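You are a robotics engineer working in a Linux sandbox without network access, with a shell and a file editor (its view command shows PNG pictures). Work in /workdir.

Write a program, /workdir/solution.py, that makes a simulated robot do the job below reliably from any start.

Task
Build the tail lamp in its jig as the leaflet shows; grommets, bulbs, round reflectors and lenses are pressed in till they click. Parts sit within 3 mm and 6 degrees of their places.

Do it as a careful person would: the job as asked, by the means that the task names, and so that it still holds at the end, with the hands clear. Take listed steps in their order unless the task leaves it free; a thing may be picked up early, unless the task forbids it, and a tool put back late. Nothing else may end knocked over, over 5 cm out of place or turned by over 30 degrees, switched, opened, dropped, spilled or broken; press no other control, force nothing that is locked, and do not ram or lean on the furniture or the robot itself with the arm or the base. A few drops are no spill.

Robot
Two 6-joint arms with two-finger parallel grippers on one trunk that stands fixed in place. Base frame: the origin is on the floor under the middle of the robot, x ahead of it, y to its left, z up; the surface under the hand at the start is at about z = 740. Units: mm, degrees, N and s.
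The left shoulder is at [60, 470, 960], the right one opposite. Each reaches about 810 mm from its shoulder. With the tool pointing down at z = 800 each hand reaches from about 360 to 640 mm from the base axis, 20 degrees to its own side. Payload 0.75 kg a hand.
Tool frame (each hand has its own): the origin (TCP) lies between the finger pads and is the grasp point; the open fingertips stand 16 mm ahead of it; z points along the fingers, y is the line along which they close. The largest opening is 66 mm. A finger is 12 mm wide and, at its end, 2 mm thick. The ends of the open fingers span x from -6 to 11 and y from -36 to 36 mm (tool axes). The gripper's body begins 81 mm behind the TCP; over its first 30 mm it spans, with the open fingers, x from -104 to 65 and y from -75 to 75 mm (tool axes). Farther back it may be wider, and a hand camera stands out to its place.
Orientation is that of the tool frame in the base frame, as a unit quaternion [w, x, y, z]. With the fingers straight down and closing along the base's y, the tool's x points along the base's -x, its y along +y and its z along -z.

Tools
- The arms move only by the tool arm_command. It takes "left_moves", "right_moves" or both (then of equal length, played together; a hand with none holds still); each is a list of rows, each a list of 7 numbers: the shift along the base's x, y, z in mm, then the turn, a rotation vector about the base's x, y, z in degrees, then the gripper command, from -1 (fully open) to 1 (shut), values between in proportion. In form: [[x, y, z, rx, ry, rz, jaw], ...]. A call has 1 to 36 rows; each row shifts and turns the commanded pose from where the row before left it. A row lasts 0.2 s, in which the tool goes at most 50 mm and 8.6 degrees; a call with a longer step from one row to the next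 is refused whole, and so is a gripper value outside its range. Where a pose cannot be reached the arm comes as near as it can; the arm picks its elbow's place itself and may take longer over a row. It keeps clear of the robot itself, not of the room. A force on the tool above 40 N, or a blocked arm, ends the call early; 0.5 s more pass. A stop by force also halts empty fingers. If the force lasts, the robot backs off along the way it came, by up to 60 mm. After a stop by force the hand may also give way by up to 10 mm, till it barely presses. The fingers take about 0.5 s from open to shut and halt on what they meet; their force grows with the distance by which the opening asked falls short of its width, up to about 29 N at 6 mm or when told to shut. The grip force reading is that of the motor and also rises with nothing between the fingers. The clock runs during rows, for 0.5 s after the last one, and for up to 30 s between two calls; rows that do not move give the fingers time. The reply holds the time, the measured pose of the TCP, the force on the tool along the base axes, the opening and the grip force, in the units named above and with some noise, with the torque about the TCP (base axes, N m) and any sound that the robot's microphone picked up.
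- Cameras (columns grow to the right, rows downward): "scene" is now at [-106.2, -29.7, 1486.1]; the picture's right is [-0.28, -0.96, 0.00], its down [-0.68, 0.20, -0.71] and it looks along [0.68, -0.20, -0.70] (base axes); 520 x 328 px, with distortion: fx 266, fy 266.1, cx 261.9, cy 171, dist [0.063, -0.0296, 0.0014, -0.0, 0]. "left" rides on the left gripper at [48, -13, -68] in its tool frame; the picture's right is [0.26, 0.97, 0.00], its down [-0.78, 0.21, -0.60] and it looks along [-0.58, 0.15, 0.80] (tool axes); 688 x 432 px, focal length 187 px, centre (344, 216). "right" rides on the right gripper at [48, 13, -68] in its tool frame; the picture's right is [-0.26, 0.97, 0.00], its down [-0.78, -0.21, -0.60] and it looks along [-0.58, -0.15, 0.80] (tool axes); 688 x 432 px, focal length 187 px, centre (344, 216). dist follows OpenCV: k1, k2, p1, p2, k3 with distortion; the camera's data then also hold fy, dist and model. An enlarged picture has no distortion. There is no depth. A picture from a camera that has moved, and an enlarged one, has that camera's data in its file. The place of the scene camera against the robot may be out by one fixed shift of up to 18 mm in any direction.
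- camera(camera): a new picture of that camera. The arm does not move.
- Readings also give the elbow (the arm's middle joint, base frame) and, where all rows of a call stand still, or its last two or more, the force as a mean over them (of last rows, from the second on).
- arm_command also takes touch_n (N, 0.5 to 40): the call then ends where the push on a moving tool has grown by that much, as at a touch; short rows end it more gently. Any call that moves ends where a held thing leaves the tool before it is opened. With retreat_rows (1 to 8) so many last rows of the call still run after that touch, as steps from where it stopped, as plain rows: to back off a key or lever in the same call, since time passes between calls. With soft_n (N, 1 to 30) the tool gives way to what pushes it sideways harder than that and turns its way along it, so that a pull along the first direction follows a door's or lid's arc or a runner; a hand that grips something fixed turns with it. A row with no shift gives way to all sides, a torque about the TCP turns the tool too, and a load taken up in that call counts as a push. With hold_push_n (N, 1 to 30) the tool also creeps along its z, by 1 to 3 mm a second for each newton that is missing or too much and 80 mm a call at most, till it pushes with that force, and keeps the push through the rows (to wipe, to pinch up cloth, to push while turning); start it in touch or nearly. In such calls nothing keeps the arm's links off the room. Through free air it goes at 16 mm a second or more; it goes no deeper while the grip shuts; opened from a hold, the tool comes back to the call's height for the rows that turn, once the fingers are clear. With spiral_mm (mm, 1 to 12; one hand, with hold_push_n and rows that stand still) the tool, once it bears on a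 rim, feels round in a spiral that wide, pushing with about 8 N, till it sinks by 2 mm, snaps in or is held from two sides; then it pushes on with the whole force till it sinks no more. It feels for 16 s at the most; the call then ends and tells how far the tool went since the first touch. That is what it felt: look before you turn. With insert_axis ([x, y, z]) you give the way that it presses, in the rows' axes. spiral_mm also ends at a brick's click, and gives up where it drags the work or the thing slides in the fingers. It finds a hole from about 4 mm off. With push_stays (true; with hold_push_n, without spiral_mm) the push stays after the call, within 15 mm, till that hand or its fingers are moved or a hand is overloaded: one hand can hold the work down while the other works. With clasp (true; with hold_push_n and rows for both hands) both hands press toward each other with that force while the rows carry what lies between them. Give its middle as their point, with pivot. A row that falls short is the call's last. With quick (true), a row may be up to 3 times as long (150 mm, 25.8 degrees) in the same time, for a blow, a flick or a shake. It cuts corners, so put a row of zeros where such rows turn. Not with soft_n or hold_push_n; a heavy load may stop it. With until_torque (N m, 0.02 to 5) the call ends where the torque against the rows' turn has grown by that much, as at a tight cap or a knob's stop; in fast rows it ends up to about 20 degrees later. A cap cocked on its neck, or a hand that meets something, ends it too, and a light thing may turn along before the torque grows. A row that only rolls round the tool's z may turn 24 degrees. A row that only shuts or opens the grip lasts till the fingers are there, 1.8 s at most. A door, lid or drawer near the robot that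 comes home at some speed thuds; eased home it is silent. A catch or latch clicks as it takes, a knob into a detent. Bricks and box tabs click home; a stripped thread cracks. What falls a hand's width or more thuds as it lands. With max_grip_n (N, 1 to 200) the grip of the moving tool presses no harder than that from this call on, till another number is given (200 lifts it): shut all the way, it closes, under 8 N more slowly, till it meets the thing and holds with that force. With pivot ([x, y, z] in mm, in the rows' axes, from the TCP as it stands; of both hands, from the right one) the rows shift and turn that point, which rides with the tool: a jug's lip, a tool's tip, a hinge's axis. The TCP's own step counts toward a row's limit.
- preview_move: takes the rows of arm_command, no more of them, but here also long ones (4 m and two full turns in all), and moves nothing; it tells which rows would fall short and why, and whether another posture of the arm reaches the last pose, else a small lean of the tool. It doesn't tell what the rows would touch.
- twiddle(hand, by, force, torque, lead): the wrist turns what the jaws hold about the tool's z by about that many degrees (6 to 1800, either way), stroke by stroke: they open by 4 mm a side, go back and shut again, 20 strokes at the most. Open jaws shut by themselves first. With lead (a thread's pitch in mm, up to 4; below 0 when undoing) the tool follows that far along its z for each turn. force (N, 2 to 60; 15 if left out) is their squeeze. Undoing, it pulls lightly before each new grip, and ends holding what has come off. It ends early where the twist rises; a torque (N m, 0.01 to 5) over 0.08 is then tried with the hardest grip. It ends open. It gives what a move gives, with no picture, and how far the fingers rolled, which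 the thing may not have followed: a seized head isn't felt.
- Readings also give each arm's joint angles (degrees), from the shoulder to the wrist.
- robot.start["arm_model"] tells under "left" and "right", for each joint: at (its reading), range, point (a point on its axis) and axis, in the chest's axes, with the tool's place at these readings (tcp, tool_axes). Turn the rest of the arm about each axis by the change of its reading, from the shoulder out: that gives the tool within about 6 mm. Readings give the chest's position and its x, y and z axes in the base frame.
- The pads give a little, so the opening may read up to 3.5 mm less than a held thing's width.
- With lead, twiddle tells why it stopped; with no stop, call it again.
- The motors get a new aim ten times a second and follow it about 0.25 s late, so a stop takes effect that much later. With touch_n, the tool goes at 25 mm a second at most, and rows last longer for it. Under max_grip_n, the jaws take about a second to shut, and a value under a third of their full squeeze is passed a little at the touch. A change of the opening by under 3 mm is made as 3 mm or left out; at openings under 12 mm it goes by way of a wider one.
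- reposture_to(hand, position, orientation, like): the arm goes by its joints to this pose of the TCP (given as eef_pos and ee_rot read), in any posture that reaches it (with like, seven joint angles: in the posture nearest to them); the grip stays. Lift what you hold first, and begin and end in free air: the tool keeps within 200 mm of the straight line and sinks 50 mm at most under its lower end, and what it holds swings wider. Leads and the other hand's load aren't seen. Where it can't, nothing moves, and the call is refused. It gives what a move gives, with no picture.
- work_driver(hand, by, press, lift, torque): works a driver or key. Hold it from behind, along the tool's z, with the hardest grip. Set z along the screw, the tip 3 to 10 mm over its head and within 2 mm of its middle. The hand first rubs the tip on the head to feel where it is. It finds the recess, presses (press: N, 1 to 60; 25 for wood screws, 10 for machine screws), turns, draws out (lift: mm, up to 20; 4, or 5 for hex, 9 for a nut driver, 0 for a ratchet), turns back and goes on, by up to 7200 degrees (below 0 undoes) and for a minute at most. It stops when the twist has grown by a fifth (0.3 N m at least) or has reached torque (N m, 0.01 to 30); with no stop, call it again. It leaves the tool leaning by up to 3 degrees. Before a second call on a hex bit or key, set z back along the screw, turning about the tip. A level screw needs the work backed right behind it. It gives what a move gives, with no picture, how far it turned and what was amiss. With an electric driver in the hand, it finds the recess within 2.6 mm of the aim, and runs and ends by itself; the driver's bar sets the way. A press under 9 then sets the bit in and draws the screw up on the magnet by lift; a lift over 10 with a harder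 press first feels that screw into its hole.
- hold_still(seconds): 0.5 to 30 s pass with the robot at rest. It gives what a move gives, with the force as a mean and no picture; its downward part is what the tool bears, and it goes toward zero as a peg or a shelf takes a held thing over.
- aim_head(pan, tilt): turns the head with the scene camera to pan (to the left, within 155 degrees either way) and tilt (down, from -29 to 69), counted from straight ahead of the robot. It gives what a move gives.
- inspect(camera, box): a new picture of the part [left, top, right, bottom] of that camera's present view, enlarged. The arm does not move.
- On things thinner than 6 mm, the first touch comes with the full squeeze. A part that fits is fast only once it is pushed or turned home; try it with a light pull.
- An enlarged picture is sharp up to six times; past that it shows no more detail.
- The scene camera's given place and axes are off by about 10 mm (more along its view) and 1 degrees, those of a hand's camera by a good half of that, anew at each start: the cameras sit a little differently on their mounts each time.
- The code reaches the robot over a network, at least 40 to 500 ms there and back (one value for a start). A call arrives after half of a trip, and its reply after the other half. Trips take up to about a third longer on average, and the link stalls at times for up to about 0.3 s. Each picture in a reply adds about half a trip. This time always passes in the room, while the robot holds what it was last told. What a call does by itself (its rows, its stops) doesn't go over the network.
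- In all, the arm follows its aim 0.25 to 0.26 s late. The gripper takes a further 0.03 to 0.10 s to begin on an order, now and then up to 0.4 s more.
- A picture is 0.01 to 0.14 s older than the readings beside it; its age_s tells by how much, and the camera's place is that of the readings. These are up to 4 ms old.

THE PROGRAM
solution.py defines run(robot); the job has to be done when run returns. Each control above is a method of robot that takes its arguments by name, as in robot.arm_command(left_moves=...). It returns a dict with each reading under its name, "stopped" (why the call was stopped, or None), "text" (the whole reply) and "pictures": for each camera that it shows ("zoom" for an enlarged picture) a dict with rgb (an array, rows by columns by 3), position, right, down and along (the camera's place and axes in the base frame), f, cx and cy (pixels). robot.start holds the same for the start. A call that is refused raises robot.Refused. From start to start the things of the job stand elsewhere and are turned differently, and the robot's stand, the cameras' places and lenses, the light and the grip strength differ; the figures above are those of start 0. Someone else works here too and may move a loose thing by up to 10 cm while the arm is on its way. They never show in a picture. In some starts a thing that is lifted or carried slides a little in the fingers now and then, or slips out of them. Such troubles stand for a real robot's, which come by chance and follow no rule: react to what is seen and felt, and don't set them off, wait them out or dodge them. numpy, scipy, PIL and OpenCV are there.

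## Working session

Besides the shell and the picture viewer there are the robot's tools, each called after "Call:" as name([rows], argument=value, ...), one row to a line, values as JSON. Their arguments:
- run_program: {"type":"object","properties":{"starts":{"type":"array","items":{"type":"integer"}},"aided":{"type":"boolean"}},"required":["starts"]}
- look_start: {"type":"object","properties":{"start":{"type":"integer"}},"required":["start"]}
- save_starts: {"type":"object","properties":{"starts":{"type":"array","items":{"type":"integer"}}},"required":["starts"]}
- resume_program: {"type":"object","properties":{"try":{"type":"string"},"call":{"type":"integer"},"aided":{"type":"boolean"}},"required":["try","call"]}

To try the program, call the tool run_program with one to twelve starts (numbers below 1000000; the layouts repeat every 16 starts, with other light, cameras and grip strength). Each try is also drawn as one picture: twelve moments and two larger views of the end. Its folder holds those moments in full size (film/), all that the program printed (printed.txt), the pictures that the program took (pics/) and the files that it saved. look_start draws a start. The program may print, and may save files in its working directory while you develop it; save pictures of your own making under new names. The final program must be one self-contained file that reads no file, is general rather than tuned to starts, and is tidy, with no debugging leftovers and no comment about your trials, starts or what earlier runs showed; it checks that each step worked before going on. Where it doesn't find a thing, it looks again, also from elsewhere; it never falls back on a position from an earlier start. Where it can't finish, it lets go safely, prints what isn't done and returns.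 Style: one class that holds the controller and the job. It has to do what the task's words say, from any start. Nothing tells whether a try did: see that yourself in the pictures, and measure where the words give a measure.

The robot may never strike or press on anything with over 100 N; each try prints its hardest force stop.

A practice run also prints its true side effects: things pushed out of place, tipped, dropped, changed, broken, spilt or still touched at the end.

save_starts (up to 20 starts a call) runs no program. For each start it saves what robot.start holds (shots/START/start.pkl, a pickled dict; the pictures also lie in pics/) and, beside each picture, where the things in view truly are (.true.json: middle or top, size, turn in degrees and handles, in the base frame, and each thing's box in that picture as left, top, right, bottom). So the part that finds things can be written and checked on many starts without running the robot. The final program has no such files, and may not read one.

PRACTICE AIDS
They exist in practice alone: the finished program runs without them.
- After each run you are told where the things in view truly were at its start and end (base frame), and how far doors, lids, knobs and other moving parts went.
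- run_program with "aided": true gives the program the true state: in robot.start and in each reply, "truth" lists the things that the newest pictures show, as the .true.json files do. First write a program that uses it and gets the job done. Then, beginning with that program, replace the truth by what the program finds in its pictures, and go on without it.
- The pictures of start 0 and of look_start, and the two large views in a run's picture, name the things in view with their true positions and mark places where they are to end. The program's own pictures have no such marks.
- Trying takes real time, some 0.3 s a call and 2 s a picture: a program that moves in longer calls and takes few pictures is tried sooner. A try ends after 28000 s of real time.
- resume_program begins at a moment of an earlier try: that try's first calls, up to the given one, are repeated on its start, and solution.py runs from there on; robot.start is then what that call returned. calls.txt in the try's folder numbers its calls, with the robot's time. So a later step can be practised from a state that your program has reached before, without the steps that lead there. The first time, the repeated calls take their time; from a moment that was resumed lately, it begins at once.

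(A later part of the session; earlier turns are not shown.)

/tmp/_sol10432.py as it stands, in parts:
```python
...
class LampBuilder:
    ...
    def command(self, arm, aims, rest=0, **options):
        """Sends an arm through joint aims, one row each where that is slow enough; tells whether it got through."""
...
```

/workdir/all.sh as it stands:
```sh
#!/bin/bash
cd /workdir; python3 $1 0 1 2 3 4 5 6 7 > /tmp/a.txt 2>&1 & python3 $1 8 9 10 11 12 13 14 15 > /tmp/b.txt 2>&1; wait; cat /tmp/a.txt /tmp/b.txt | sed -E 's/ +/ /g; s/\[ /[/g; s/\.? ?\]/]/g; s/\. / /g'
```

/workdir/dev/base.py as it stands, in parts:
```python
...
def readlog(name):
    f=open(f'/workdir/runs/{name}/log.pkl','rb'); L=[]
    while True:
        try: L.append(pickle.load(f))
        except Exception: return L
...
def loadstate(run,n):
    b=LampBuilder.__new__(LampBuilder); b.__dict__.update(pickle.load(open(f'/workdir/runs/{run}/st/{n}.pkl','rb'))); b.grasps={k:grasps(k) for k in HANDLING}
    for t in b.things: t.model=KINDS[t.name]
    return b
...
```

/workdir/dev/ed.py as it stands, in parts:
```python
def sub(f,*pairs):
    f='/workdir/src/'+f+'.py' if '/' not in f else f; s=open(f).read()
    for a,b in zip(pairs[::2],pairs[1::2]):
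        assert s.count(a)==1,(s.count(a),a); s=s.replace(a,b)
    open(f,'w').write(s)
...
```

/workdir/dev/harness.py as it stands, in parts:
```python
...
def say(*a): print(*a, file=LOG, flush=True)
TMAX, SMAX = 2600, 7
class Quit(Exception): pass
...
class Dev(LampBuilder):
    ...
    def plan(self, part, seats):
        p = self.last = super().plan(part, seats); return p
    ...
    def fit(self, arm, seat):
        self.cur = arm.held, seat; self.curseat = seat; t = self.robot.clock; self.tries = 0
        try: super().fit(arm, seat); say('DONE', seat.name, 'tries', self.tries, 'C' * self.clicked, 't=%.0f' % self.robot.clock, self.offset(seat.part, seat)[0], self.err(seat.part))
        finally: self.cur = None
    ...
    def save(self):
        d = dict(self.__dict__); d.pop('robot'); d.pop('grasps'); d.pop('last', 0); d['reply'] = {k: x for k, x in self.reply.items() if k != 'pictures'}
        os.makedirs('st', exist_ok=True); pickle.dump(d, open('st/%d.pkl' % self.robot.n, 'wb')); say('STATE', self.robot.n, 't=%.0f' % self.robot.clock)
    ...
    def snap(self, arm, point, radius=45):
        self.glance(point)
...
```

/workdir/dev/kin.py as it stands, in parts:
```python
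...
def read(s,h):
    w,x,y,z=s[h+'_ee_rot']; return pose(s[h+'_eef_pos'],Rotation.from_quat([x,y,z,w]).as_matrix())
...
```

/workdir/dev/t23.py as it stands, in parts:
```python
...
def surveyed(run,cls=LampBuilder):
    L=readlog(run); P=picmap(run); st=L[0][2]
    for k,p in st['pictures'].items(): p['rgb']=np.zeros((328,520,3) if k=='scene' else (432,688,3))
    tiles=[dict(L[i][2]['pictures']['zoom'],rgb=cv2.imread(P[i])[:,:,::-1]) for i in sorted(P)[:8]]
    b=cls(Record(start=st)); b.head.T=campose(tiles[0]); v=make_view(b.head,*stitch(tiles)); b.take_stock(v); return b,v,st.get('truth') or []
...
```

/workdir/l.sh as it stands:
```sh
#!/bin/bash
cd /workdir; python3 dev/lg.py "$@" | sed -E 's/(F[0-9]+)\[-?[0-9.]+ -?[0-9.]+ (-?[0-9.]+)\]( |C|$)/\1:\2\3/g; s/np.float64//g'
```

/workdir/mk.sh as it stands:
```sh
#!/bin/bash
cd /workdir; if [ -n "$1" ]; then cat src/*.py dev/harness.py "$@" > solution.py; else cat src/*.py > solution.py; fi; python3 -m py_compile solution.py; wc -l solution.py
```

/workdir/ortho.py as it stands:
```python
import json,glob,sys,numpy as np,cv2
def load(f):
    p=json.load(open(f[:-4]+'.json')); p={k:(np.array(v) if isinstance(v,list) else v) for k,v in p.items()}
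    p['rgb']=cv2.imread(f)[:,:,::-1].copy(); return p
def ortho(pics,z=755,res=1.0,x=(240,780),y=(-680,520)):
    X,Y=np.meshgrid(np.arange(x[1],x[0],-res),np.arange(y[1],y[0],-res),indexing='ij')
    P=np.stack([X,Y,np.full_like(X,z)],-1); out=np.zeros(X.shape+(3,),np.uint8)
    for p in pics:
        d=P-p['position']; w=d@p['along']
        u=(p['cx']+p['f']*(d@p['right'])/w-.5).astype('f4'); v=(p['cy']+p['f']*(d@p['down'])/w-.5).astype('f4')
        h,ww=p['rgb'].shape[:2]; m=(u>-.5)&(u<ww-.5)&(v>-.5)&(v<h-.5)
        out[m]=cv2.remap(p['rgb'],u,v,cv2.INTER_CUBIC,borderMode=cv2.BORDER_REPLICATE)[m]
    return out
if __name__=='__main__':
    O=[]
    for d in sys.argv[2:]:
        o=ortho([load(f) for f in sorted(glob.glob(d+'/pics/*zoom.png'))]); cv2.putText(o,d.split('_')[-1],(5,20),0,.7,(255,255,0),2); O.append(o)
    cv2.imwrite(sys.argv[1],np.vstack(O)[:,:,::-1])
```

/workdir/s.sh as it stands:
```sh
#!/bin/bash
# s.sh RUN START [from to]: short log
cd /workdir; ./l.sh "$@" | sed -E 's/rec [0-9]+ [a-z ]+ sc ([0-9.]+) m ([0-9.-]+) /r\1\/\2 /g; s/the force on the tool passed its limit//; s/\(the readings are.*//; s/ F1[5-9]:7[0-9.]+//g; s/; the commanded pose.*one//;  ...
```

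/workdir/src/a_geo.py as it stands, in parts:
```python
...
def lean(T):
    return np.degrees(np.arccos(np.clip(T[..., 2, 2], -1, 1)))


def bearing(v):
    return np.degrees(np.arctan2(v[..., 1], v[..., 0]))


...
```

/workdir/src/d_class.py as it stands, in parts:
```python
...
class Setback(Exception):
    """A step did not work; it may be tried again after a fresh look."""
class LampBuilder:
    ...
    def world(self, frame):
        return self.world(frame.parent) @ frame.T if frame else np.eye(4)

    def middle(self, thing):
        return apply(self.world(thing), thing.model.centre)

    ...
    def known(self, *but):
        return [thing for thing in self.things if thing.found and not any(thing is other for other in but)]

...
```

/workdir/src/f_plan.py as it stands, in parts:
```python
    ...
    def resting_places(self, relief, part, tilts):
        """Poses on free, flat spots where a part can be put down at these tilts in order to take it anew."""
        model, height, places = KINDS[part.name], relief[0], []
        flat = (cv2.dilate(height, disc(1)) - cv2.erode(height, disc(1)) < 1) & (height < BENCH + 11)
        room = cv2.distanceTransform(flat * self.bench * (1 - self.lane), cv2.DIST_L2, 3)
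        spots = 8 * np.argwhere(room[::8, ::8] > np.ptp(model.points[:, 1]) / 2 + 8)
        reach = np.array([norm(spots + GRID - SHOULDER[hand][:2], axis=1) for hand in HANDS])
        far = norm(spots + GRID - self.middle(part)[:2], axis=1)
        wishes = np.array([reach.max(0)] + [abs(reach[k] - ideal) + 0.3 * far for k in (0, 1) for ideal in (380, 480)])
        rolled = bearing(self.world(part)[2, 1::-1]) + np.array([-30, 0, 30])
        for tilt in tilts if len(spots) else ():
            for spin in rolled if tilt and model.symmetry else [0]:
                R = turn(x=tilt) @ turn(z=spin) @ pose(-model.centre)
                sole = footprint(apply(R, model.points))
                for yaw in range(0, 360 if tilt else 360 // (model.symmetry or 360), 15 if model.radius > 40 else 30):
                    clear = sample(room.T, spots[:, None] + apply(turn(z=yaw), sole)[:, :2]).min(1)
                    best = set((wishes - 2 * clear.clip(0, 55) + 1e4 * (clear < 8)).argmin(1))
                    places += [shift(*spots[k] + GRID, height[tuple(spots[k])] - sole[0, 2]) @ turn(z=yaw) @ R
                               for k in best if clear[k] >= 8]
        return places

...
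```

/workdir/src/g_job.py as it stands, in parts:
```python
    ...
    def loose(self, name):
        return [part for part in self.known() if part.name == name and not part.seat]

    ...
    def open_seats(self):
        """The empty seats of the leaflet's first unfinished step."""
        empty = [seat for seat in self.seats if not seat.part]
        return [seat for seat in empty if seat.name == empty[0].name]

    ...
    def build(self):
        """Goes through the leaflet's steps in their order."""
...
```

```bash
cd /workdir && cat dev/harness.py dev/full.py dev/x7.py; cat dev/t23.py; cat dev/t6.py; cat dev/base.py
```

```text
# ======================= dev harness
import pickle, time, sys, traceback, os, glob
np.set_printoptions(precision=1, suppress=True, linewidth=200)
NAMES = {'lamp jig': 'jig', 'lamp housing': 'housing', 'reflector bowl': 'bowl', 'steel collar': 'collar', 'round reflector': 'reflector', 'rubber grommet': 'grommet'}
LOG = open('dbg.txt', 'w')
def say(*a): print(*a, file=LOG, flush=True)
TMAX, SMAX = 2600, 7
class Quit(Exception): pass
class Recorder:
    def __init__(s, robot): s.r = robot; s.start = robot.start; s.n = 0; s.truth = robot.start.get('truth'); s.f = open('log.pkl', 'wb'); s.put('start', {}, robot.start); s.clock = robot.start.get('clock', 0)
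    def put(s, name, k, a):
        a = dict(a); a['pictures'] = {k: dict(p, rgb=None) for k, p in (a.get('pictures') or {}).items()}; pickle.dump((name, k, a), s.f); s.f.flush()
    def __getattr__(s, name):
        def call(**k):
            a = getattr(s.r, name)(**k); s.n += 1; s.put(name, k, a); s.truth = a.get('truth') or s.truth; s.clock = a.get('clock', s.clock)
            if a.get('stopped') or a.get('heard') not in (None, 'snap'): say('!!', s.n, a.get('stopped'), a.get('heard'))
            return a
        return call
def overlay(view, items, name, crop=True):
    img = (255 * (view.rgb / 255) ** .75).astype('u1')
    for (shape, T, blk), col in zip(items, [(255, 0, 0), (0, 255, 0), (0, 255, 255)]):
        P, _, _ = outline(view, shape, T, blk, step=4); uv = (project(view, apply(T, P)) + .5).astype(int); img[uv[:, 1], uv[:, 0]] = col
    os.makedirs('o', exist_ok=True); cv2.putText(img, name, (4, 14), 0, .5, (255, 255, 0), 1); cv2.imwrite('o/' + name.split()[0] + '.jpg', img[:, :, ::-1], [1, 93])
class Dev(LampBuilder):
    clicked = property(lambda s: s.clicks > 0)
    def sighting(self, view, frame, model=None):
        T, H = self.relative(view.camera, frame); fit = super().sighting(view, frame, model); n = getattr(frame, 'name', 'fingers')
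        around = (lambda _: []) if model else self.surroundings(view, frame, T); model = model or self.assembly(frame)
        if view.size[0] < 1000:
            say('  see', self.robot.n, n, 'sc %.2f' % fit.score, 'innov', gap(T, fit.T), 'sd', np.sqrt(np.diag(H @ self.covariance @ H.T)))
            overlay(view, [(model.shape, T, around(T)), (model.shape, fit.T, around(fit.T))], '%04d_%s%s %.2f' % (self.robot.n, n.replace(' ', ''), 'W' * os.path.exists('o/%04d_%s.jpg' % (self.robot.n, n.replace(' ', ''))), fit.score))
        return fit
    def surprise(self, r, H):
        s = super().surprise(r, H)
        if s > 15: say('  NIS%.0f' % s)
        return s
    def recognise(self, view, thing, pixel):
        fit = super().recognise(view, thing, pixel)
        if view.camera is not self.head:
            T = self.relative(view.camera, thing)[0]; say('  rec', self.robot.n, thing.name, 'sc %.2f m %.2f' % (fit.score, fit.merit), 'lean %.0f' % lean(fit.world), 'moved', apply(fit.world, thing.model.centre) - self.middle(thing))
            overlay(view, [(thing.model.shape, T, []), (thing.model.shape, fit.T, [])], '%04d_R%s %.2f' % (self.robot.n, thing.name.replace(' ', ''), fit.score))
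        return fit
    def take_stock(self, view):
        super().take_stock(view); eye = inv(self.world(self.head)); img = view.rgb.copy()
        B = [(x.model.shape, eye @ self.world(x)) for x in self.known()]
        for k, (m, T) in enumerate(B):
            P, _, _ = outline(view, m, T, B[:k] + B[k + 1:], step=1.5); uv = (project(view, apply(T, P)) + .5).astype(int); img[uv[:, 1], uv[:, 0]] = [(0, 255, 0), (0, 255, 255), (255, 0, 255), (255, 255, 0)][k % 4]
        os.makedirs('o', exist_ok=True); cv2.imwrite('o/%04d_survey.jpg' % self.robot.n, img[:, :, ::-1], [1, 93]); say('survey', self.robot.n, 'missing', [x.name for x in self.things if not x.found])
    def advance(self):
        self.save()
        if self.robot.clock > TMAX or getattr(self, 'setbacks', 0) > SMAX: raise Quit()
        super().advance()
    def place_jig(self):
        self.save(); super().place_jig()
    def slide_jig(self, p):
        say('SLIDE', p.arm.hand, self.world(self.jig)[:2, 3], round(bearing(self.world(self.jig)[:, 0])), '->', p.goal[:2, 3], round(bearing(p.goal[:, 0]))); super().slide_jig(p); say('SLID', self.world(self.jig)[:2, 3], round(bearing(self.world(self.jig)[:, 0])))
    def respin(self, view, part):
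        T = part.T; super().respin(view, part)
        if part.name.endswith('bulb') and view.camera is not self.head: say('  spin', self.robot.n, '%.0f' % ((gap(T, part.T)[5] + 90) % 180 - 90), 'margin %.1f' % (part.votes[0] - part.votes[5:56].max()), self.err(part).split(']')[-1])
    def plan(self, part, seats):
        p = self.last = super().plan(part, seats); return p
    def examine(self, arm, part, azimuth):
        say('EXAM', part.name, self.middle(part).round(), 'lean %.0f cost %.1f' % (lean(self.world(part)), self.last.cost), arm.hand); super().examine(arm, part, azimuth); say('  ', self.err(part))
    def take(self, p):
        arm, part, grasp = p.arm, p.part, p.grasp; T = self.world(part) @ grasp
        say('TAKE', part.name, arm.hand, 'w%.0f cost %.1f gtilt %.0f slant %.0f' % (p.width, p.cost, np.degrees(np.arctan2(-grasp[2, 0], -grasp[2, 2])), 180 - lean(T)), 'seat', p.seat and p.seat.T[:2, 3], 'stop', None if p.stop is None else (p.stop[:3, 3].round(), round(lean(p.stop))))
        super().take(p)
    def grip(self, arm, opening, force=200):
        super().grip(arm, opening, force)
        if opening == 0: say('  grip', self.robot.n, self.opening(arm), self.reply[arm.hand + '_gripper_force'])
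    def fit(self, arm, seat):
        self.cur = arm.held, seat; self.curseat = seat; t = self.robot.clock; self.tries = 0
        try: super().fit(arm, seat); say('DONE', seat.name, 'tries', self.tries, 'C' * self.clicked, 't=%.0f' % self.robot.clock, self.offset(seat.part, seat)[0], self.err(seat.part))
        finally: self.cur = None
    def press(self, part):
        d, a = self.offset(part, self.curseat); say('PRESS', self.robot.n, d, '%.1f' % a); self.cur = None; arm = super().press(part); say('  slant %.0f' % (180 - lean(self.tool(arm))), arm.hand); return arm
    def push(self, arm, T, force, rows=3):
        cur = getattr(self, 'cur', None)
        r = super().push(arm, T, force, rows); d, a = self.offset(*cur) if cur else (self.pinch(arm), 0)
        say('  F%.0f' % norm(force), self.robot.n, d, '%.1f' % a, np.round(self.reply[arm.hand + '_ft_force']), self.opening(arm), 'C' * self.clicked); return r
    def glide(self, arm, T, speed=10, rest=1):
        cur = getattr(self, 'cur', None) if speed == 2.5 else None
        if cur: self.tries += 1; say('  hover', self.robot.n, self.offset(*cur)[0])
        r = super().glide(arm, T, speed, rest)
        if cur: d, a = self.offset(*cur); say('  F0', self.robot.n, d, '%.1f' % a, np.round(self.reply[arm.hand + '_ft_force']), self.opening(arm), 'C' * self.clicked)
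        return r
    def settle(self, arm, T, *a, **k):
        n = self.robot.n; m = super().settle(arm, T, *a, **k); say('  set', self.robot.n, self.robot.n - n, m); return m
    def sight(self, arm, seat=None):
        T = arm.held.T; v = super().sight(arm, seat); say('  inhand', self.robot.n, gap(T @ shift(z=HANDLING[arm.held.name].low), arm.held.T @ shift(z=HANDLING[arm.held.name].low))); return v
    def clear_hands(self):
        say('SETBACK', self.robot.n, sys.exc_info()[1]); self.setbacks = getattr(self, 'setbacks', 0) + 1; super().clear_hands()
    def err(self, thing):
        c = [t for t in self.robot.truth or [] if NAMES.get(t['name'], t['name']) == thing.name]
        if not c: return '?'
        t = min(c, key=lambda t: norm(self.middle(thing) - t['centre'])); W = self.world(thing)
        return 'e%s %stilt %.0f/%s' % (self.middle(thing) - t['centre'], 'yaw %.0f/%.0f ' % (bearing(W[:, 0]) % 180, t.get('yaw') % 180) if thing.model.symmetry else '', lean(W), t.get('tilt'))
    def save(self):
        d = dict(self.__dict__); d.pop('robot'); d.pop('grasps'); d.pop('last', 0); d['reply'] = {k: x for k, x in self.reply.items() if k != 'pictures'}
        os.makedirs('st', exist_ok=True); pickle.dump(d, open('st/%d.pkl' % self.robot.n, 'wb')); say('STATE', self.robot.n, 't=%.0f' % self.robot.clock)
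    @classmethod
    def load(cls, r, name, n):
        b = cls.__new__(cls); b.__dict__.update(pickle.load(open(f'/workdir/runs/{name}/st/{n}.pkl', 'rb'))); b.robot = r; r.n = n
        b.grasps = {name: grasps(name) for name in HANDLING}
        for t in b.things: t.model = KINDS[t.name]
        return b
    def state(self, arm, tag=''):
        h = arm.hand; say(' ', tag, self.robot.n, 'pinch', self.pinch(arm), 'F', self.reply[h + '_ft_force'], 'open', self.opening(arm), self.reply[h + '_gripper_force'])
    def snap(self, arm, point, radius=45):
        self.glance(point)
def run(robot):
    r = Recorder(robot)
    try: main(r)
    except Quit: say('END quit')
    except Exception: traceback.print_exc(file=sys.stdout); traceback.print_exc(file=LOG)
def main(r):
    b=Dev(r); b.build(); b.save(); b.snap(None,b.middle(b.housing)); import resource; u=resource.getrusage(0); say('END cpu %.0f rss %d'%(u.ru_utime,u.ru_maxrss/1e3))
def lenses(r):
    T=r.truth or []; h=[t for t in T if 'housing' in t['name']]
    say('NOTE',[(t['centre'],t['yaw']) for t in T if t['name']=='amber lens'],'housing yaw',[t['yaw'] for t in h])
class X(Dev):
    def advance(self):
        self.seats=[s for s in self.seats if s.name in WANT]
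        try: super().advance()
        finally:
            if self.last.part.name=='amber lens': lenses(self.robot)
        if all(s.part for s in self.seats): raise Quit()
WANT=('housing','reflector','amber lens')
def main(r):
    global TMAX; TMAX=1100
    lenses(r); b=X(r)
    try: b.build()
    finally: b.save(); b.snap(None,b.middle(b.housing)); lenses(r)
# survey detection on the pictures of a run: t23.py RUN_startS ...
exec(open('dev/base.py').read())
N={'lamp jig':'jig','lamp housing':'housing','reflector bowl':'bowl','steel collar':'collar','round reflector':'reflector','rubber grommet':'grommet'}
def surveyed(run,cls=LampBuilder):
    L=readlog(run); P=picmap(run); st=L[0][2]
    for k,p in st['pictures'].items(): p['rgb']=np.zeros((328,520,3) if k=='scene' else (432,688,3))
    tiles=[dict(L[i][2]['pictures']['zoom'],rgb=cv2.imread(P[i])[:,:,::-1]) for i in sorted(P)[:8]]
    b=cls(Record(start=st)); b.head.T=campose(tiles[0]); v=make_view(b.head,*stitch(tiles)); b.take_stock(v); return b,v,st.get('truth') or []
if __name__=='__main__':
  for run in sys.argv[1:]:
    t0=time.time(); b,v,tr=surveyed(run); out=[]
    if tr: j=tr[0]; b.fuse(None,b.jig,pose(j['centre'])@turn(z=j['yaw'])@pose(-b.jig.model.centre),np.diag([4,4,0,0,0,4.]))
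    for t in tr:
        n=N.get(t['name'],t['name']); c=[x for x in b.known() if x.name==n]
        if n not in KINDS or not c: continue
        x=min(c,key=lambda x:norm(b.middle(x)-t['centre'])); W=b.world(x); d=b.middle(x)-t['centre']
        if norm(d)>8 or abs(lean(W)-t['tilt'])>8: out.append('%s%s d%s tilt %d/%d sc %.2f'%(n,t['centre'][:2],d.round(),lean(W),t['tilt'],x.fit.score))
    print(run,'%.0fs'%(time.time()-t0),'missing',[x.name for x in b.things if not x.found],'low',['%s %.2f %.2f'%(x.name,x.fit.score,x.fit.merit) for x in b.known() if x.fit.merit<.5],*out,flush=True)
exec(open('dev/base.py').read())
def state(i):
    b=LampBuilder(Record(start=pickle.load(open(f'shots/{i}/start.pkl','rb')))); g=b.grasps; b.__dict__.update(pickle.load(open(f'v/state{i}.pkl','rb'))); b.grasps=g; [(setattr(t,'model',KINDS[t.name]),setattr(t,'tried',[])) for t in b.things]; return b
def tiltof(G): return np.degrees(np.arctan2(-G[2,0],-G[2,2]))
def why(b,part,s):
    r=b.relief(part); flat=[x*0+700 for x in r]; f=lambda r,W:b.place_costs(r,part.name,W).min((1,2)).round(1)
    return '\n    %s %s lean %d: take %s| seat %s %s| pl %d'%(part.name,b.middle(part)[:2].round(),lean(b.world(part)),f(r,b.world(part)),s.T[:2,3],f(r,b.world(s)),len(b.resting_places(r,part,HANDLING[part.name].stops)))
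if __name__=='__main__':
  for i in map(int,sys.argv[1:]):
    b=state(i); t0=time.time(); out=['JIG %s y%d e%.0f'%(b.jig.T[:2,3].round(),bearing(b.jig.T[:,0]),b.effort(b.jig.T[None])[0])]
    for _ in range(5):
        p=b.plan_slide()
        if not p: break
        if p.in_way:
            b.lane[:]=0; cv2.fillConvexPoly(b.lane,cv2.convexHull((p.track-GRID).reshape(-1,2)[:,::-1].astype('i4')),1); b.lane=cv2.dilate(b.lane,disc(15))
            q=b.plan(p.in_way[0],[]); out.append('ASIDE %s %.1f %s'%(q.part.name,q.cost,None if q.stop is None else q.stop[:2,3].round())); b.lane[:]=0
            if q.stop is not None: q.part.T=q.stop
            continue
        out.append('-> %s y%d e%.0f %s'%(apply(p.goal,[0,0,0])[:2].round(),bearing(p.goal[:,0]),b.effort(p.goal[None])[0],p.arm.hand[0]+str(apply(p.grasp,PINCH)[:2].round())+'t%d c%.1f'%(tiltof(p.grasp),b.crowding(b.relief(),(b.jig.T@p.grasp)[None],p.width+9)[0]))); b.jig.T=p.goal
    out.append('%.0fs'%(time.time()-t0))
    for s in b.seats:
        S=[x for x in b.seats if x.name==s.name and not x.part]
        c=[b.plan(p,S) for p in b.loose(s.name)]
        if not c: out.append(s.name+'?'); continue
        p=min(c,key=lambda p:p.cost); s=p.seat
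        if p.cost>5: out.append(why(b,p.part,s)+' => %s%d%s/%.1f'%(p.arm.hand[0].upper(),tiltof(p.grasp),'*%d'%lean(p.stop) if p.stop is not None else '',p.cost))
        elif s.name=='housing': out.append('H w%d t%d c%.1f'%(p.width,tiltof(p.grasp),p.cost))
        p.part.T,p.part.parent,p.part.seat,s.part=s.T,s.parent,s,p.part
    print(i,*out,'%.0fs'%(time.time()-t0),flush=True)
import sys,glob,json,pickle,time,os
os.environ.setdefault('OMP_NUM_THREADS','1'); os.environ.setdefault('OPENBLAS_NUM_THREADS','1')
open('/tmp/_sol%d.py'%os.getpid(),'w').write(SRC:=''.join(open(f).read() for f in sorted(glob.glob('/workdir/src/*.py'))))
exec(compile(SRC,'/tmp/_sol%d.py'%os.getpid(),'exec'))
sys.path.insert(0,'/workdir')
from ortho import load
np.set_printoptions(precision=2,suppress=True,linewidth=170)
def campose(p):
    U,_,Vt=np.linalg.svd(np.c_[p['right'],p['down'],p['along']]); return pose(p['position'],U@Vt)
def oldsurvey(i):
    d=glob.glob(f'/workdir/runs/00[567]_start{i}')[0]
    return [load(f) for f in sorted(glob.glob(d+'/pics/*zoom.png'))],pickle.load(open(d+'/truth.pkl','rb'))
def draw(view,bodies,sc=1,img=None,step=3,gamma=.75):
    img=cv2.resize((255*(view.rgb/255)**gamma).astype('u1'),None,fx=sc,fy=sc,interpolation=cv2.INTER_CUBIC) if img is None else img
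    cols=[(0,255,0),(0,255,255),(255,0,255),(255,255,0)]
    for k,(m,T) in enumerate(bodies):
        P,D,_=outline(view,m,T,bodies[:k]+bodies[k+1:],step=step/sc)
        uv=((project(view,apply(T,P))+.5)*sc).astype(int); img[uv[:,1],uv[:,0]]=cols[k%4]
    return img
def sheet(I,cols,name='v/a.png',sc=1):
    I=[cv2.resize(i,None,fx=sc,fy=sc,interpolation=cv2.INTER_AREA) for i in I]
    h=max(i.shape[0] for i in I); w=max(i.shape[1] for i in I); M=np.zeros((-(-len(I)//cols)*h,cols*w,3),'u1')
    for k,i in enumerate(I): M[k//cols*h:k//cols*h+i.shape[0],k%cols*w:k%cols*w+i.shape[1]]=i
    cv2.imwrite(name,M[:,:,::-1])
def readlog(name):
    f=open(f'/workdir/runs/{name}/log.pkl','rb'); L=[]
    while True:
        try: L.append(pickle.load(f))
        except Exception: return L
def readpose(a,h):
    w,x,y,z=a[h+'_ee_rot']; return pose(a[h+'_eef_pos'],Rotation.from_quat([x,y,z,w]).as_matrix())
def picmap(run):
    L=readlog(run); pics=sorted(glob.glob(f'/workdir/runs/{run}/pics/*.png'),key=lambda f:int(os.path.basename(f).split('_')[0])); need=sum(len(a['pictures']) for n,k,a in L[1:]); pics=pics[len(pics)-need:]
    return {i:pics.pop(0) for i,(n,k,a) in enumerate(L) if i and a['pictures']}
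def observations(runs,pick):
    for run in runs:
        P=picmap(run)
        for d in pickle.load(open(f'/workdir/v/obs_{run}.pkl','rb')):
            d=Record(**d)
            if pick(d):
                d.view=make_view(None,cv2.imread(P[d.n])[:,:,::-1].copy(),d.f,*(d.centre+.5)); d.fingers=[(finger_shape(d.opening),inv(d.cam))]; yield d
def crop(d,T,model,r=110,img=None):
    u,v=project(d.view,apply(T,model.centre)).astype(int); I=cv2.copyMakeBorder(d.view.rgb if img is None else img,r,r,r,r,0); return I[v:v+2*r,u:u+2*r].copy()
def loadstate(run,n):
    b=LampBuilder.__new__(LampBuilder); b.__dict__.update(pickle.load(open(f'/workdir/runs/{run}/st/{n}.pkl','rb'))); b.grasps={k:grasps(k) for k in HANDLING}
    for t in b.things: t.model=KINDS[t.name]
    return b
def viewat(b,L,P,n):
    name,k,a=L[n]; p=list(a['pictures'].values())[0]; rgb=cv2.imread(P[n])[:,:,::-1].copy()
    b.reply=next(x[2] for x in L[n::-1] if 'left_opening' in x[2]); arm=b.arms[k['camera']]
    b.follow(arm,b.camera_pose(p)@inv(MOUNT[arm.hand])); return make_view(arm.camera,rgb,p['f'],p['cx'],p['cy'])
```

```bash
cd /workdir && python3 - <<'E'
exec(open('dev/ed.py').read())
import inspect; print(inspect.getsource(sub) if 0 else open('dev/ed.py').read())
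E
```

```text
def sub(f,*pairs):
    f='/workdir/src/'+f+'.py' if '/' not in f else f; s=open(f).read()
    for a,b in zip(pairs[::2],pairs[1::2]):
        assert s.count(a)==1,(s.count(a),a); s=s.replace(a,b)
    open(f,'w').write(s)
def redef(f,text,name=None):
    """replace function(s) by name"""
    import re
    f='/workdir/src/'+f+'.py'; s=open(f).read(); text=text.strip('\n')
    ind=re.match(r' *',text).group(); name=name or re.search(r"def (\w+)",text).group(1)
    m=re.search(r'^(%s@staticmethod\n)?%sdef %s\(.*\n(?:(?:%s .*)?\n)*'%(ind,ind,name,ind),s,re.M); assert m,name
    tail=len(m.group())-len(m.group().rstrip('\n'))
    open(f,'w').write(s[:m.start()]+text+'\n'*tail+s[m.end():])
```

```bash
cd /workdir && python3 - <<'E'
exec(open('dev/ed.py').read())
sub('f_plan',"""        rolled = bearing(self.world(part)[2, 1::-1]) + np.array([-30, 0, 30])
""","""        spins = (0, 90) if model.radius > 40 else bearing(self.world(part)[2, 1::-1]) + np.array([-30, 0, 30])
""","for spin in rolled if","for spin in spins if")
E
time ./all.sh dev/t6.py 2>&1 | cut -c1-260 | head -70
```

```text
0 JIG [421 -141] y174 e24 -> [391 -81] y-179 e5 l[36 -60]t-37 c0.9 6s H w16 t15 c1.0 
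 collar [623 -504] lean 107: take [inf 0.9]| seat [92 48] [0.3 0.2]| pl 125 => R-104*71/8.8 12s
1 JIG [591 -30] y-89 e179 -> [426 -30] y-89 e16 r[0 -60]t-30 c0.9 4s H w16 t7 c0.9 
 grommet [512 -408] lean 0: take [inf 0.2]| seat [-92 48] [0.9 inf]| pl 125 => R37*0/10.6 
 bowl [729 -377] lean 65: take [inf 0.5]| seat [-92 0] [0.9 1.1]| pl 65 => R97*66/9.2 
 bowl [767 120] lean 140: take [inf inf]| seat [27 0] [1 0.2]| pl 65 => L-180/inf 
 amber bulb [655 -444] lean 87: take [inf 0.3]| seat [-92 0] [0.9 1.1]| pl 210 => R45/7.1 14s
2 JIG [421 -75] y-4 e16 -> [376 -60] y-4 e6 l[-60 4]t22 c0.9 5s H w56 t22 c0.7 8s
3 JIG [491 -30] y-89 e37 ASIDE amber bulb 4.7 [516 -303] -> [341 -30] y-89 e7 r[0 -60]t7 c0.9 8s H w56 t7 c0.0 
 white bulb [514 -392] lean 85: take [inf 0]| seat [27 0] [0.9 0.9]| pl 210 => R67*90/12.9 
 amber bulb [516 -324] lean 90: take [inf 0.2]| seat [-92 0] [0.9 1]| pl 210 => R45/5.6 
 reflector [336 469] lean 179: take [0.9 inf]| seat [30 -58] [0 0]| pl 120 => L142*90/12.0 22s
4 JIG [574 -1] y-14 e250 ASIDE bowl 4.1 [398 -130] -> [469 14] y-8 e29 l[-60 4]t-22 c0.9 7s H w16 t7 c1.8 
 grommet [354 -219] lean 179: take [inf 0.9]| seat [92 48] [1.1 inf]| pl 125 => R-127*90/13.0 
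 collar [398 -487] lean 105: take [inf 0.2]| seat [92 48] [0.4 6.8]| pl 125 => R-89*71/7.0 
 bowl [730 -183] lean 73: take [inf inf]| seat [27 0] [1 1.1]| pl 65 => L-180/inf 
 reflector [510 459] lean 179: take [0.9 inf]| seat [30 -58] [1.4 0]| pl 106 => L-135*90/12.0 20s
5 JIG [511 19] y179 e59 -> [391 -11] y173 e17 r[60 4]t29 c0.9 5s H w56 t7 c0.1 grommet? 
 bowl [473 -494] lean 65: take [inf 0]| seat [-27 0] [0.7 0.2]| pl 65 => R-44*0/5.4 
 white bulb [780 457] lean 83: take [inf inf]| seat [-27 0] [0.9 0.9]| pl 172 => L-180/inf 10s
6 JIG [491 -30] y-90 e44 -> [341 -30] y-90 e6 r[0 -60]t7 c0.9 4s H w56 t15 c0.1 
 grommet [258 -339] lean 179: take [inf 0.9]| seat [-92 48] [0.9 1.2]| pl 125 => R142*90/13.2 10s
7 JIG [514 -78] y174 e43 -> [379 -18] y-179 e3 r[-22 4]t15 c2.9 5s H w56 t15 c0.1 8s
8 JIG [430 -151] y-12 e61 -> [370 -61] y5 e8 r[-22 4]t0 c2.9 6s H w56 t22 c1.2 white bulb? 8s
9 JIG [500 -37] y-1 e57 -> [380 -37] y-13 e5 r[-22 4]t-15 c0.9 6s H w56 t15 c0.1 
 amber bulb [303 -295] lean 91: take [inf 0]| seat [92 0] [1.2 0.9]| pl 204 => R90*90/11.9 13s
10 JIG [437 -39] y0 e38 -> [392 -9] y0 e20 l[-22 4]t22 c0.9 6s H w56 t7 c0.1 
 bowl [552 -483] lean 64: take [inf 0]| seat [-27 0] [0.2 0.2]| pl 65 => R-44*0/5.6 
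 amber bulb [497 -500] lean 91: take [inf 0.3]| seat [92 0] [1.1 1]| pl 210 => R112*90/10.7 15s
11 JIG [542 -42] y170 e78 -> [452 18] y176 e15 l[36 -60]t-22 c0.9 5s H w16 t-7 c2.3 
 reflector [504 464] lean 179: take [0.9 inf]| seat [30 -58] [0 0.2]| pl 114 => L-135*90/11.8 10s
12 JIG [455 -108] y-167 e40 -> [380 -33] y-179 e4 r[36 -60]t7 c0.9 5s H w16 t22 c1.4 
 collar [282 -491] lean 70: take [inf 0]| seat [92 48] [0.2 0.2]| pl 121 => R-82*71/6.9 
 bowl [628 -341] lean 65: take [inf 0]| seat [27 0] [0.2 0.9]| pl 65 => R74*66/5.8 13s
13 JIG [524 -95] y176 e76 -> [389 -35] y-177 e18 r[-22 4]t15 c0.9 5s H w16 t15 c1.0 grommet? 
 amber bulb [514 -462] lean 87: take [inf 0]| seat [92 0] [0.9 0.9]| pl 210 => R45/7.9 
 amber bulb [369 -206] lean 87: take [inf 0.3]| seat [-92 0] [1.1 0.9]| pl 210 => R-89*90/9.9 
 reflector [337 463] lean 179: take [0.9 inf]| seat [30 -58] [0 0]| pl 120 => L142*90/12.0 18s
14 JIG [487 -95] y13 e79 -> [397 -65] y1 e19 r[-22 4]t0 c2.9 5s H w56 t29 c1.9 9s
15 JIG [506 -100] y7 e81 -> [386 -25] y-4 e6 r[-22 4]t7 c0.9 5s H w56 t15 c0.1 
 collar [605 -477] lean 70: take [inf 0]| seat [92 48] [0.3 0.3]| pl 125 => R67*71/6.4 
 white bulb [544 -448] lean 90: take [inf 3.1]| seat [-27 0] [0.9 0.9]| pl 210 => R112*90/17.8 
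 amber bulb [505 -469] lean 92: take [inf 0.2]| seat [92 0] [1.1 0.9]| pl 210 => R90*90/13.9 19s
real	1m47.606s
user	3m26.351s
sys	0m4.195s
```

```bash
cd /workdir && cat > dev/t32.py <<'E'
exec(open('dev/base.py').read())
for run in ('028_start49','028_start52'):
    L=readlog(run); tr=L[0][2]['truth']
    print(run,[(t['centre'],t['tilt'],t['yaw']) for t in tr if 'bowl' in t['name']])
    ns=sorted(int(os.path.basename(f)[:-4]) for f in glob.glob(f'runs/{run}/st/*.pkl'))
    for n in (ns[2],ns[-8]):
        b=loadstate(run,n)
        for p in b.loose('bowl'):
            pl=b.plan(p,[s for s in b.seats if s.name=='bowl' and not s.part]); W=b.world(p)
            print('  ',n,b.middle(p).round(),'lean %.0f axis %.0f'%(lean(W),bearing(W[:,2])),'m %.2f'%p.fit.merit,'cost %.1f'%pl.cost,pl.arm.hand,'slant %.0f'%(180-lean(W@pl.grasp)), pl.stop is not None)
E
python3 dev/t32.py; ./s.sh 028 52 | tail -22 | cut -c1-330
```

```text
028_start49 [([512.0, -459.0, 762.0], 0, -104.0), ([720.0, -263.0, 757.0], 21, -156.0), ([728.0, -379.0, 758.0], 66, -160.0), ([650.0, -489.0, 753.0], 0, -179.0)]
   98 [ 508. -464.  762.] lean 0 axis 38 m 0.74 cost 5.2 right slant 38 True
   98 [ 646. -496.  753.] lean 0 axis 93 m 0.68 cost 5.2 right slant 38 True
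   98 [ 725. -386.  758.] lean 66 axis -2 m 0.54 cost 7.8 right slant 32 True
   98 [ 717. -270.  758.] lean 21 axis 9 m 0.39 cost 7.7 right slant 32 True
   98 [ 508. -464.  762.] lean 0 axis 38 m 0.74 cost 5.2 right slant 38 True
   98 [ 646. -496.  753.] lean 0 axis 93 m 0.68 cost 5.2 right slant 38 True
   98 [ 725. -386.  758.] lean 66 axis -2 m 0.54 cost 7.8 right slant 32 True
   98 [ 717. -270.  758.] lean 21 axis 9 m 0.39 cost 7.7 right slant 32 True
028_start52 [([706.0, -182.0, 757.0], 22, -164.0), ([720.0, -313.0, 757.0], 21, 124.0), ([655.0, -366.0, 762.0], 0, -90.0), ([654.0, -530.0, 753.0], 0, -148.0)]
   85 [ 654. -525.  753.] lean 0 axis 161 m 0.77 cost 5.7 right slant 30 True
   85 [ 655. -361.  763.] lean 1 axis 154 m 0.81 cost 5.7 right slant 30 True
   85 [ 707. -178.  757.] lean 21 axis 61 m 0.65 cost 7.1 right slant 41 True
   85 [ 713. -305.  763.] lean 22 axis 2 m 0.42 cost 5.4 right slant 32 True
   618 [ 707. -178.  757.] lean 21 axis 61 m 0.65 cost 6.9 right slant 41 True
   618 [ 713. -306.  763.] lean 22 axis 2 m 0.42 cost 5.3 right slant 32 True
TAKE bowl right w42 cost 0.0 gtilt 15 slant 15 seat [-92 0] grip 572 40.6 33.2
hover 580 [0.3 -0.3 9.6] F0:6 F4:2.6 F7:1.4 F10:1.4 DONE bowl tries 1 t=1130 [-0.5 -0.2 0.2] e[-0.2 4.7 0.3] tilt 0/0
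@590 EXAM bowl [654 -361 763] lean 1 cost 5.3 right r0.83/1.06 lean 0 moved [0.2 -0.5 -0.4] e[-0.2 4.6 0.2] tilt 0/0
TAKE bowl right w42 cost 0.6 gtilt 15 slant 15 seat [-27 0] grip 599 40.6 32.9
hover 608 [-0.1 -0.6 10.8] F0:6.9 F4:3.5 F7:2.1 F10:2.1 DONE bowl tries 1 t=1178 [-0.2 0.1 -0.3] e[-0.1 4.6 -0.3] tilt 0/0
@618 EXAM bowl [713 -306 763] lean 22 cost 5.3 right r0.58/0.52 lean 22 moved [7.3 -2.1 -5.8] r0.66/0.64 lean 21 moved [0.7 -0.9 -0.5] e[-1.3 5 1.4] tilt 21/21
TAKE bowl right w42 cost 5.4 gtilt 53 slant 32 seat [92 0] stop (([398., -122., 753]), 66) grip 629 40.6 33.0 F2:763.7
@637 EXAM bowl [404 -130 759] lean 66 cost 1.0 right r0.56/0.68 lean 66 moved [-3.6 -2.3 -1.5] NIS40 r0.63/0.68 lean 68 moved [0.5 3.4 0] NIS19 e[-1.7 6.2 2] tilt 66/66
TAKE bowl right w42 cost 0.9 gtilt 30 slant 36 seat [92 0] grip 648 40.6 33.1
hover 657 [-0.5 -0.4 11.4] F0:6.5 F4:4.4 F7:1.9 F10:1.8 DONE bowl tries 1 t=1268 [-0.2 -0.2 -0.1] e[-0.6 4.8 -0.2] tilt 0/0
@667 EXAM bowl [707 -178 757] lean 21 cost 7.7 right r0.00/0.05 lean 0 moved [3 0.1 -3.9] r0.70/0.72 lean 22 moved [0.3 -0.2 0.4] r0.56/0.37 lean 22 moved [-4.5 -8.1 8.4]
SETBACK 673 the bowl is not where it was seen
@683 EXAM bowl [825 -154 763] lean 98 cost inf right r0.58/0.15 lean 73 moved [38.8 24.2 -3.3] r0.58/0.15 lean 145 moved [-16.6 -7.7 0.3] r0.57/0.12 lean 74 moved [31.4 20.2 -3.3]
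SETBACK 689 the bowl is not where it was seen
@699 EXAM bowl [338 -81 773] lean 97 cost 5.9 left r0.42/0.12 lean 69 moved [-13.5 -28 -14] r0.49/0.16 lean 111 moved [-2.7 6.1 1.8] r0.35/0.08 lean 73 moved [7.6 -0.1 -3.5]
SETBACK 705 the bowl is not where it was seen survey 715 missing ['bowl']
@715 survey 723 missing ['bowl'] r0.29/0.07 lean 179 moved [162.8 -248.6 -10.6] r0.16/-0.00 lean 72 moved [93.8 -317.7 -4.8] r0.12/0.00 lean 67 moved [100.6 -249 -5.7] r0.20/0.01 lean 61 moved [107.2 -170.6 -5.3] r0.28/0.06 lean 179 moved [162.7 -322.9 -10.6] r0.31/0.11 lean 180 moved [162.6 -174.8 -10.9] r0.15/-0.00 lean 68 mov
SETBACK 744 the bowl is not where it was seen survey 754 missing ['bowl']
@754 survey 762 missing ['bowl'] r0.21/0.09 lean 65 moved [163 236 3.6] r0.20/0.10 lean 71 moved [86.3 147 4.3] r0.19/-0.03 lean 69 moved [92.2 235 4] r0.18/0.01 lean 61 moved [102.1 306.9 4] r0.23/0.02 lean 180 moved [160.7 153.7 -1.4] r0.28/0.08 lean 179 moved [157.3 301.8 -1.1] r0.17/0.07 lean 71 moved [235.8 190.2 4.3] r0.20
TAKE bowl right w42 cost 3.5 gtilt 38 slant 30 seat [27 0]
SETBACK 776 the bowl is not where it was seen survey 786 missing ['bowl']
END quit
```

```bash
cd /workdir && cat > dev/x8.py <<'E'
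START=int(os.getcwd().split('start')[-1]) if 'start' in os.getcwd() else 0
RNG=np.random.default_rng(START)
class X(Dev):
    dropped=(); bad=0
    def trace(self, arm, path, rest=1):
        p=arm.held
        if p and getattr(self,'cur',None) and len(path)>6 and p.name not in self.dropped and norm(path[0][:2,3]-path[-1][:2,3])>40:
            self.dropped+=(p.name,); k=int(RNG.uniform(.25,1)*len(path))+1
            super().trace(arm,path[:k],0); jaw=arm.jaw; arm.jaw=min(arm.width+6,66); self.command(arm,[],3); arm.jaw=jaw; self.command(arm,[],3)
            say('DROP',p.name,self.robot.n,k,len(path),self.middle(p).round()); raise Setback('test drop')
        return super().trace(arm,path,rest)
    def clear_hands(self):
        self.bad+=1; super().clear_hands()
    def record(self,part,seat):
        self.bad=0; super().record(part,seat)
    def advance(self):
        if len(self.seats)==20:
            S=self.seats; k=START%3; w=START%2
            self.seats=[S[0],S[1+k],S[4+k],S[8] if w else S[7],S[11] if w else S[13],S[15+w],S[17],S[18],S[19]]
        if self.bad>4:
            s=self.open_seats()[0]; say('GIVEUP',s.name); self.bad=0
            if s.name=='housing': raise Quit()
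            self.seats.remove(s)
        if all(s.part for s in self.seats): raise Quit()
        super().advance()
def main(r):
    global SMAX
    full=START%16 in (1,4); SMAX=9 if full else 40
    b=(Dev if full else X)(r)
    try: b.build()
    finally: b.save(); b.snap(None,b.middle(b.housing)); import resource; u=resource.getrusage(0); say('END cpu %.0f rss %d'%(u.ru_utime,u.ru_maxrss/1e3))
E
sed -i 's/self.seats.remove(s)/self.seats=[x for x in self.seats if x is not s]/' dev/x8.py
./mk.sh dev/x8.py; (python3 dev/t23.py 028_start48 028_start49 028_start52 028_start53 027_start34 & python3 dev/t23.py 027_start38 027_start40 027_start45 028_start59 028_start63; wait) | cut -c1-400; cat dev/t26.py
```

```text
2110 solution.py
028_start48 21s missing [] low []
027_start38 23s missing [] low [] housing[528.0, 270.0] d[ -4. -26.   0.] tilt 0/0 sc 0.58 bowl[415.0, -464.0] d[-26. -23.  -0.] tilt 0/0 sc 0.71 bowl[592.0, -300.0] d[-22. -28.  -0.] tilt 0/0 sc 0.61 bowl[555.0, -366.0] d[-24. -27.  -0.] tilt 0/0 sc 0.64 bowl[571.0, -517.0] d[-29. -27.   0.] tilt 0/0 sc 0.64 collar[507.0, -347.0] d[-23. -26.  -0.] tilt 0/0 sc 0.46 collar[341.0, -384.0] d[-23. -22
027_start40 18s missing [] low []
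028_start49 36s missing [] low ['lens tray 0.54 0.50', 'bowl 0.44 0.38']
027_start45 23s missing [] low [] collar[385.0, -480.0] d[-6.  8.  9.] tilt 0/0 sc 0.50
028_start52 27s missing [] low [] bowl[720.0, -313.0] d[-69. -53.   5.] tilt 0/21 sc 0.66
028_start59 23s missing [] low []
028_start53 36s missing [] low ['bowl 0.32 0.37', 'white bulb 0.31 0.39'] bowl[474.0, -494.0] d[ 55. 169.   4.] tilt 0/66 sc 0.71 white bulb[632.0, -316.0] d[-175.  -60.   20.] tilt 0/90 sc 0.55
028_start63 38s missing [] low ['collar 0.37 0.35'] collar[617.0, -483.0] d[-10.   5.   9.] tilt 73/71 sc 0.37 white bulb[547.0, -450.0] d[-2.  2.  1.] tilt 80/90 sc 0.45
027_start34 21s missing [] low []
exec(open('dev/base.py').read())
run='027_start38'; L=readlog(run); P=picmap(run); I=[]
for st,n in ((180,182),(201,203),(201,205)):
    b=loadstate(run,st); part=b.loose('grommet')[0]; view=viewat(b,L,P,n); b.orient(view,part); view.colours=colour_maps(view.rgb); T=b.relative(view.camera,part)[0]; b.unexplained(view,'dark',part)
    f=b.recognise(view,part,project(view,apply(T,part.model.centre))); ar=b.surroundings(view,part,T)
    c=apply(f.world,part.model.centre)
    for g in (f,b.judge(view,part,b.world(part),ar),b.judge(view,part,pose(c)@turn(x=180)@pose(-part.model.centre),ar)):
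        E=b.world(view.camera)@g.T
        print(n,'lean %.0f sc %.2f len %.1f col %.2f spill %.2f m %.2f'%(lean(g.world),g.score,np.sqrt(g.length/(view.f/g.T[2,3])/part.model.radius/8),g.colour,g.spill,g.merit),apply(E,part.model.centre),apply(g.world,part.model.centre))
        I.append(crop(Record(view=view),g.T,part.model,100,draw(view,[(part.model.shape,g.T)],gamma=.6)))
sheet(I,9)
```

```bash
cd /workdir && cat > dev/t33.py <<'E'
import sys
src=open('dev/t23.py').read().split("if __name__")[0]
if sys.argv[1]=='old': src=src.replace("exec(open('dev/base.py').read())","exec(open('dev/base.py').read().replace('/workdir/src/','/tmp/src_028/'))")
exec(src)
for run in sys.argv[2:]:
    b,v,tr=surveyed(run)
    print(sys.argv[1],run,'jig %.0f'%bearing(b.jig.T[:,0]),tr[0]['name'],tr[0]['yaw'],*['%s%s l%d m%.2f'%(x.name[:2],b.middle(x)[:2].round(),lean(b.world(x)),x.fit.merit) for x in b.known() if x.name in('bowl','white bulb')])
E
ls /tmp/src_028; (python3 dev/t33.py old 028_start52 028_start53 027_start38 & python3 dev/t33.py new 028_start52 028_start53 027_start38; wait) | sort -k2
```

```text
a_geo.py
b_shapes.py
c_vis.py
d_class.py
e_move.py
f_plan.py
g_job.py
old 027_start38 jig -92 lamp jig -90.0 bo[ 542. -544.] l0 m0.78 bo[ 569. -328.] l0 m0.77 bo[ 531. -393.] l0 m0.75 bo[ 388. -487.] l0 m0.89 wh[ 423. -390.] l0 m0.82 wh[ 430. -348.] l2 m0.83
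new 027_start38 jig -92 lamp jig -90.0 bo[ 542. -544.] l0 m0.78 bo[ 570. -329.] l0 m0.75 bo[ 531. -393.] l0 m0.75 bo[ 388. -488.] l0 m0.87 wh[ 423. -391.] l1 m0.82 wh[ 430. -348.] l1 m0.81
new 028_start52 jig -14 lamp jig -14.0 bo[ 642. -518.] l0 m0.77 bo[ 644. -354.] l0 m0.79 bo[ 696. -171.] l22 m0.61 bo[424. -48.] l82 m0.52 wh[ 396. -368.] l2 m0.80 wh[ 511. -289.] l0 m0.76
old 028_start52 jig -14 lamp jig -14.0 bo[ 642. -519.] l0 m0.77 bo[ 644. -354.] l0 m0.81 bo[ 697. -171.] l21 m0.65 bo[425. -48.] l82 m0.52 wh[ 397. -368.] l1 m0.78 wh[ 511. -289.] l0 m0.75
new 028_start53 jig 178 lamp jig 179.0 bo[ 582. -233.] l0 m0.81 bo[ 521. -344.] l0 m0.90 bo[ 612. -305.] l1 m0.54 bo[ 599. -325.] l68 m0.37 wh[ 448. -395.] l0 m0.80 wh[ 461. -509.] l1 m0.39
old 028_start53 jig 178 lamp jig 179.0 bo[ 582. -233.] l0 m0.84 bo[ 521. -345.] l0 m0.88 bo[ 460. -513.] l65 m0.56 bo[ 612. -305.] l0 m0.50 wh[ 448. -395.] l0 m0.80
```

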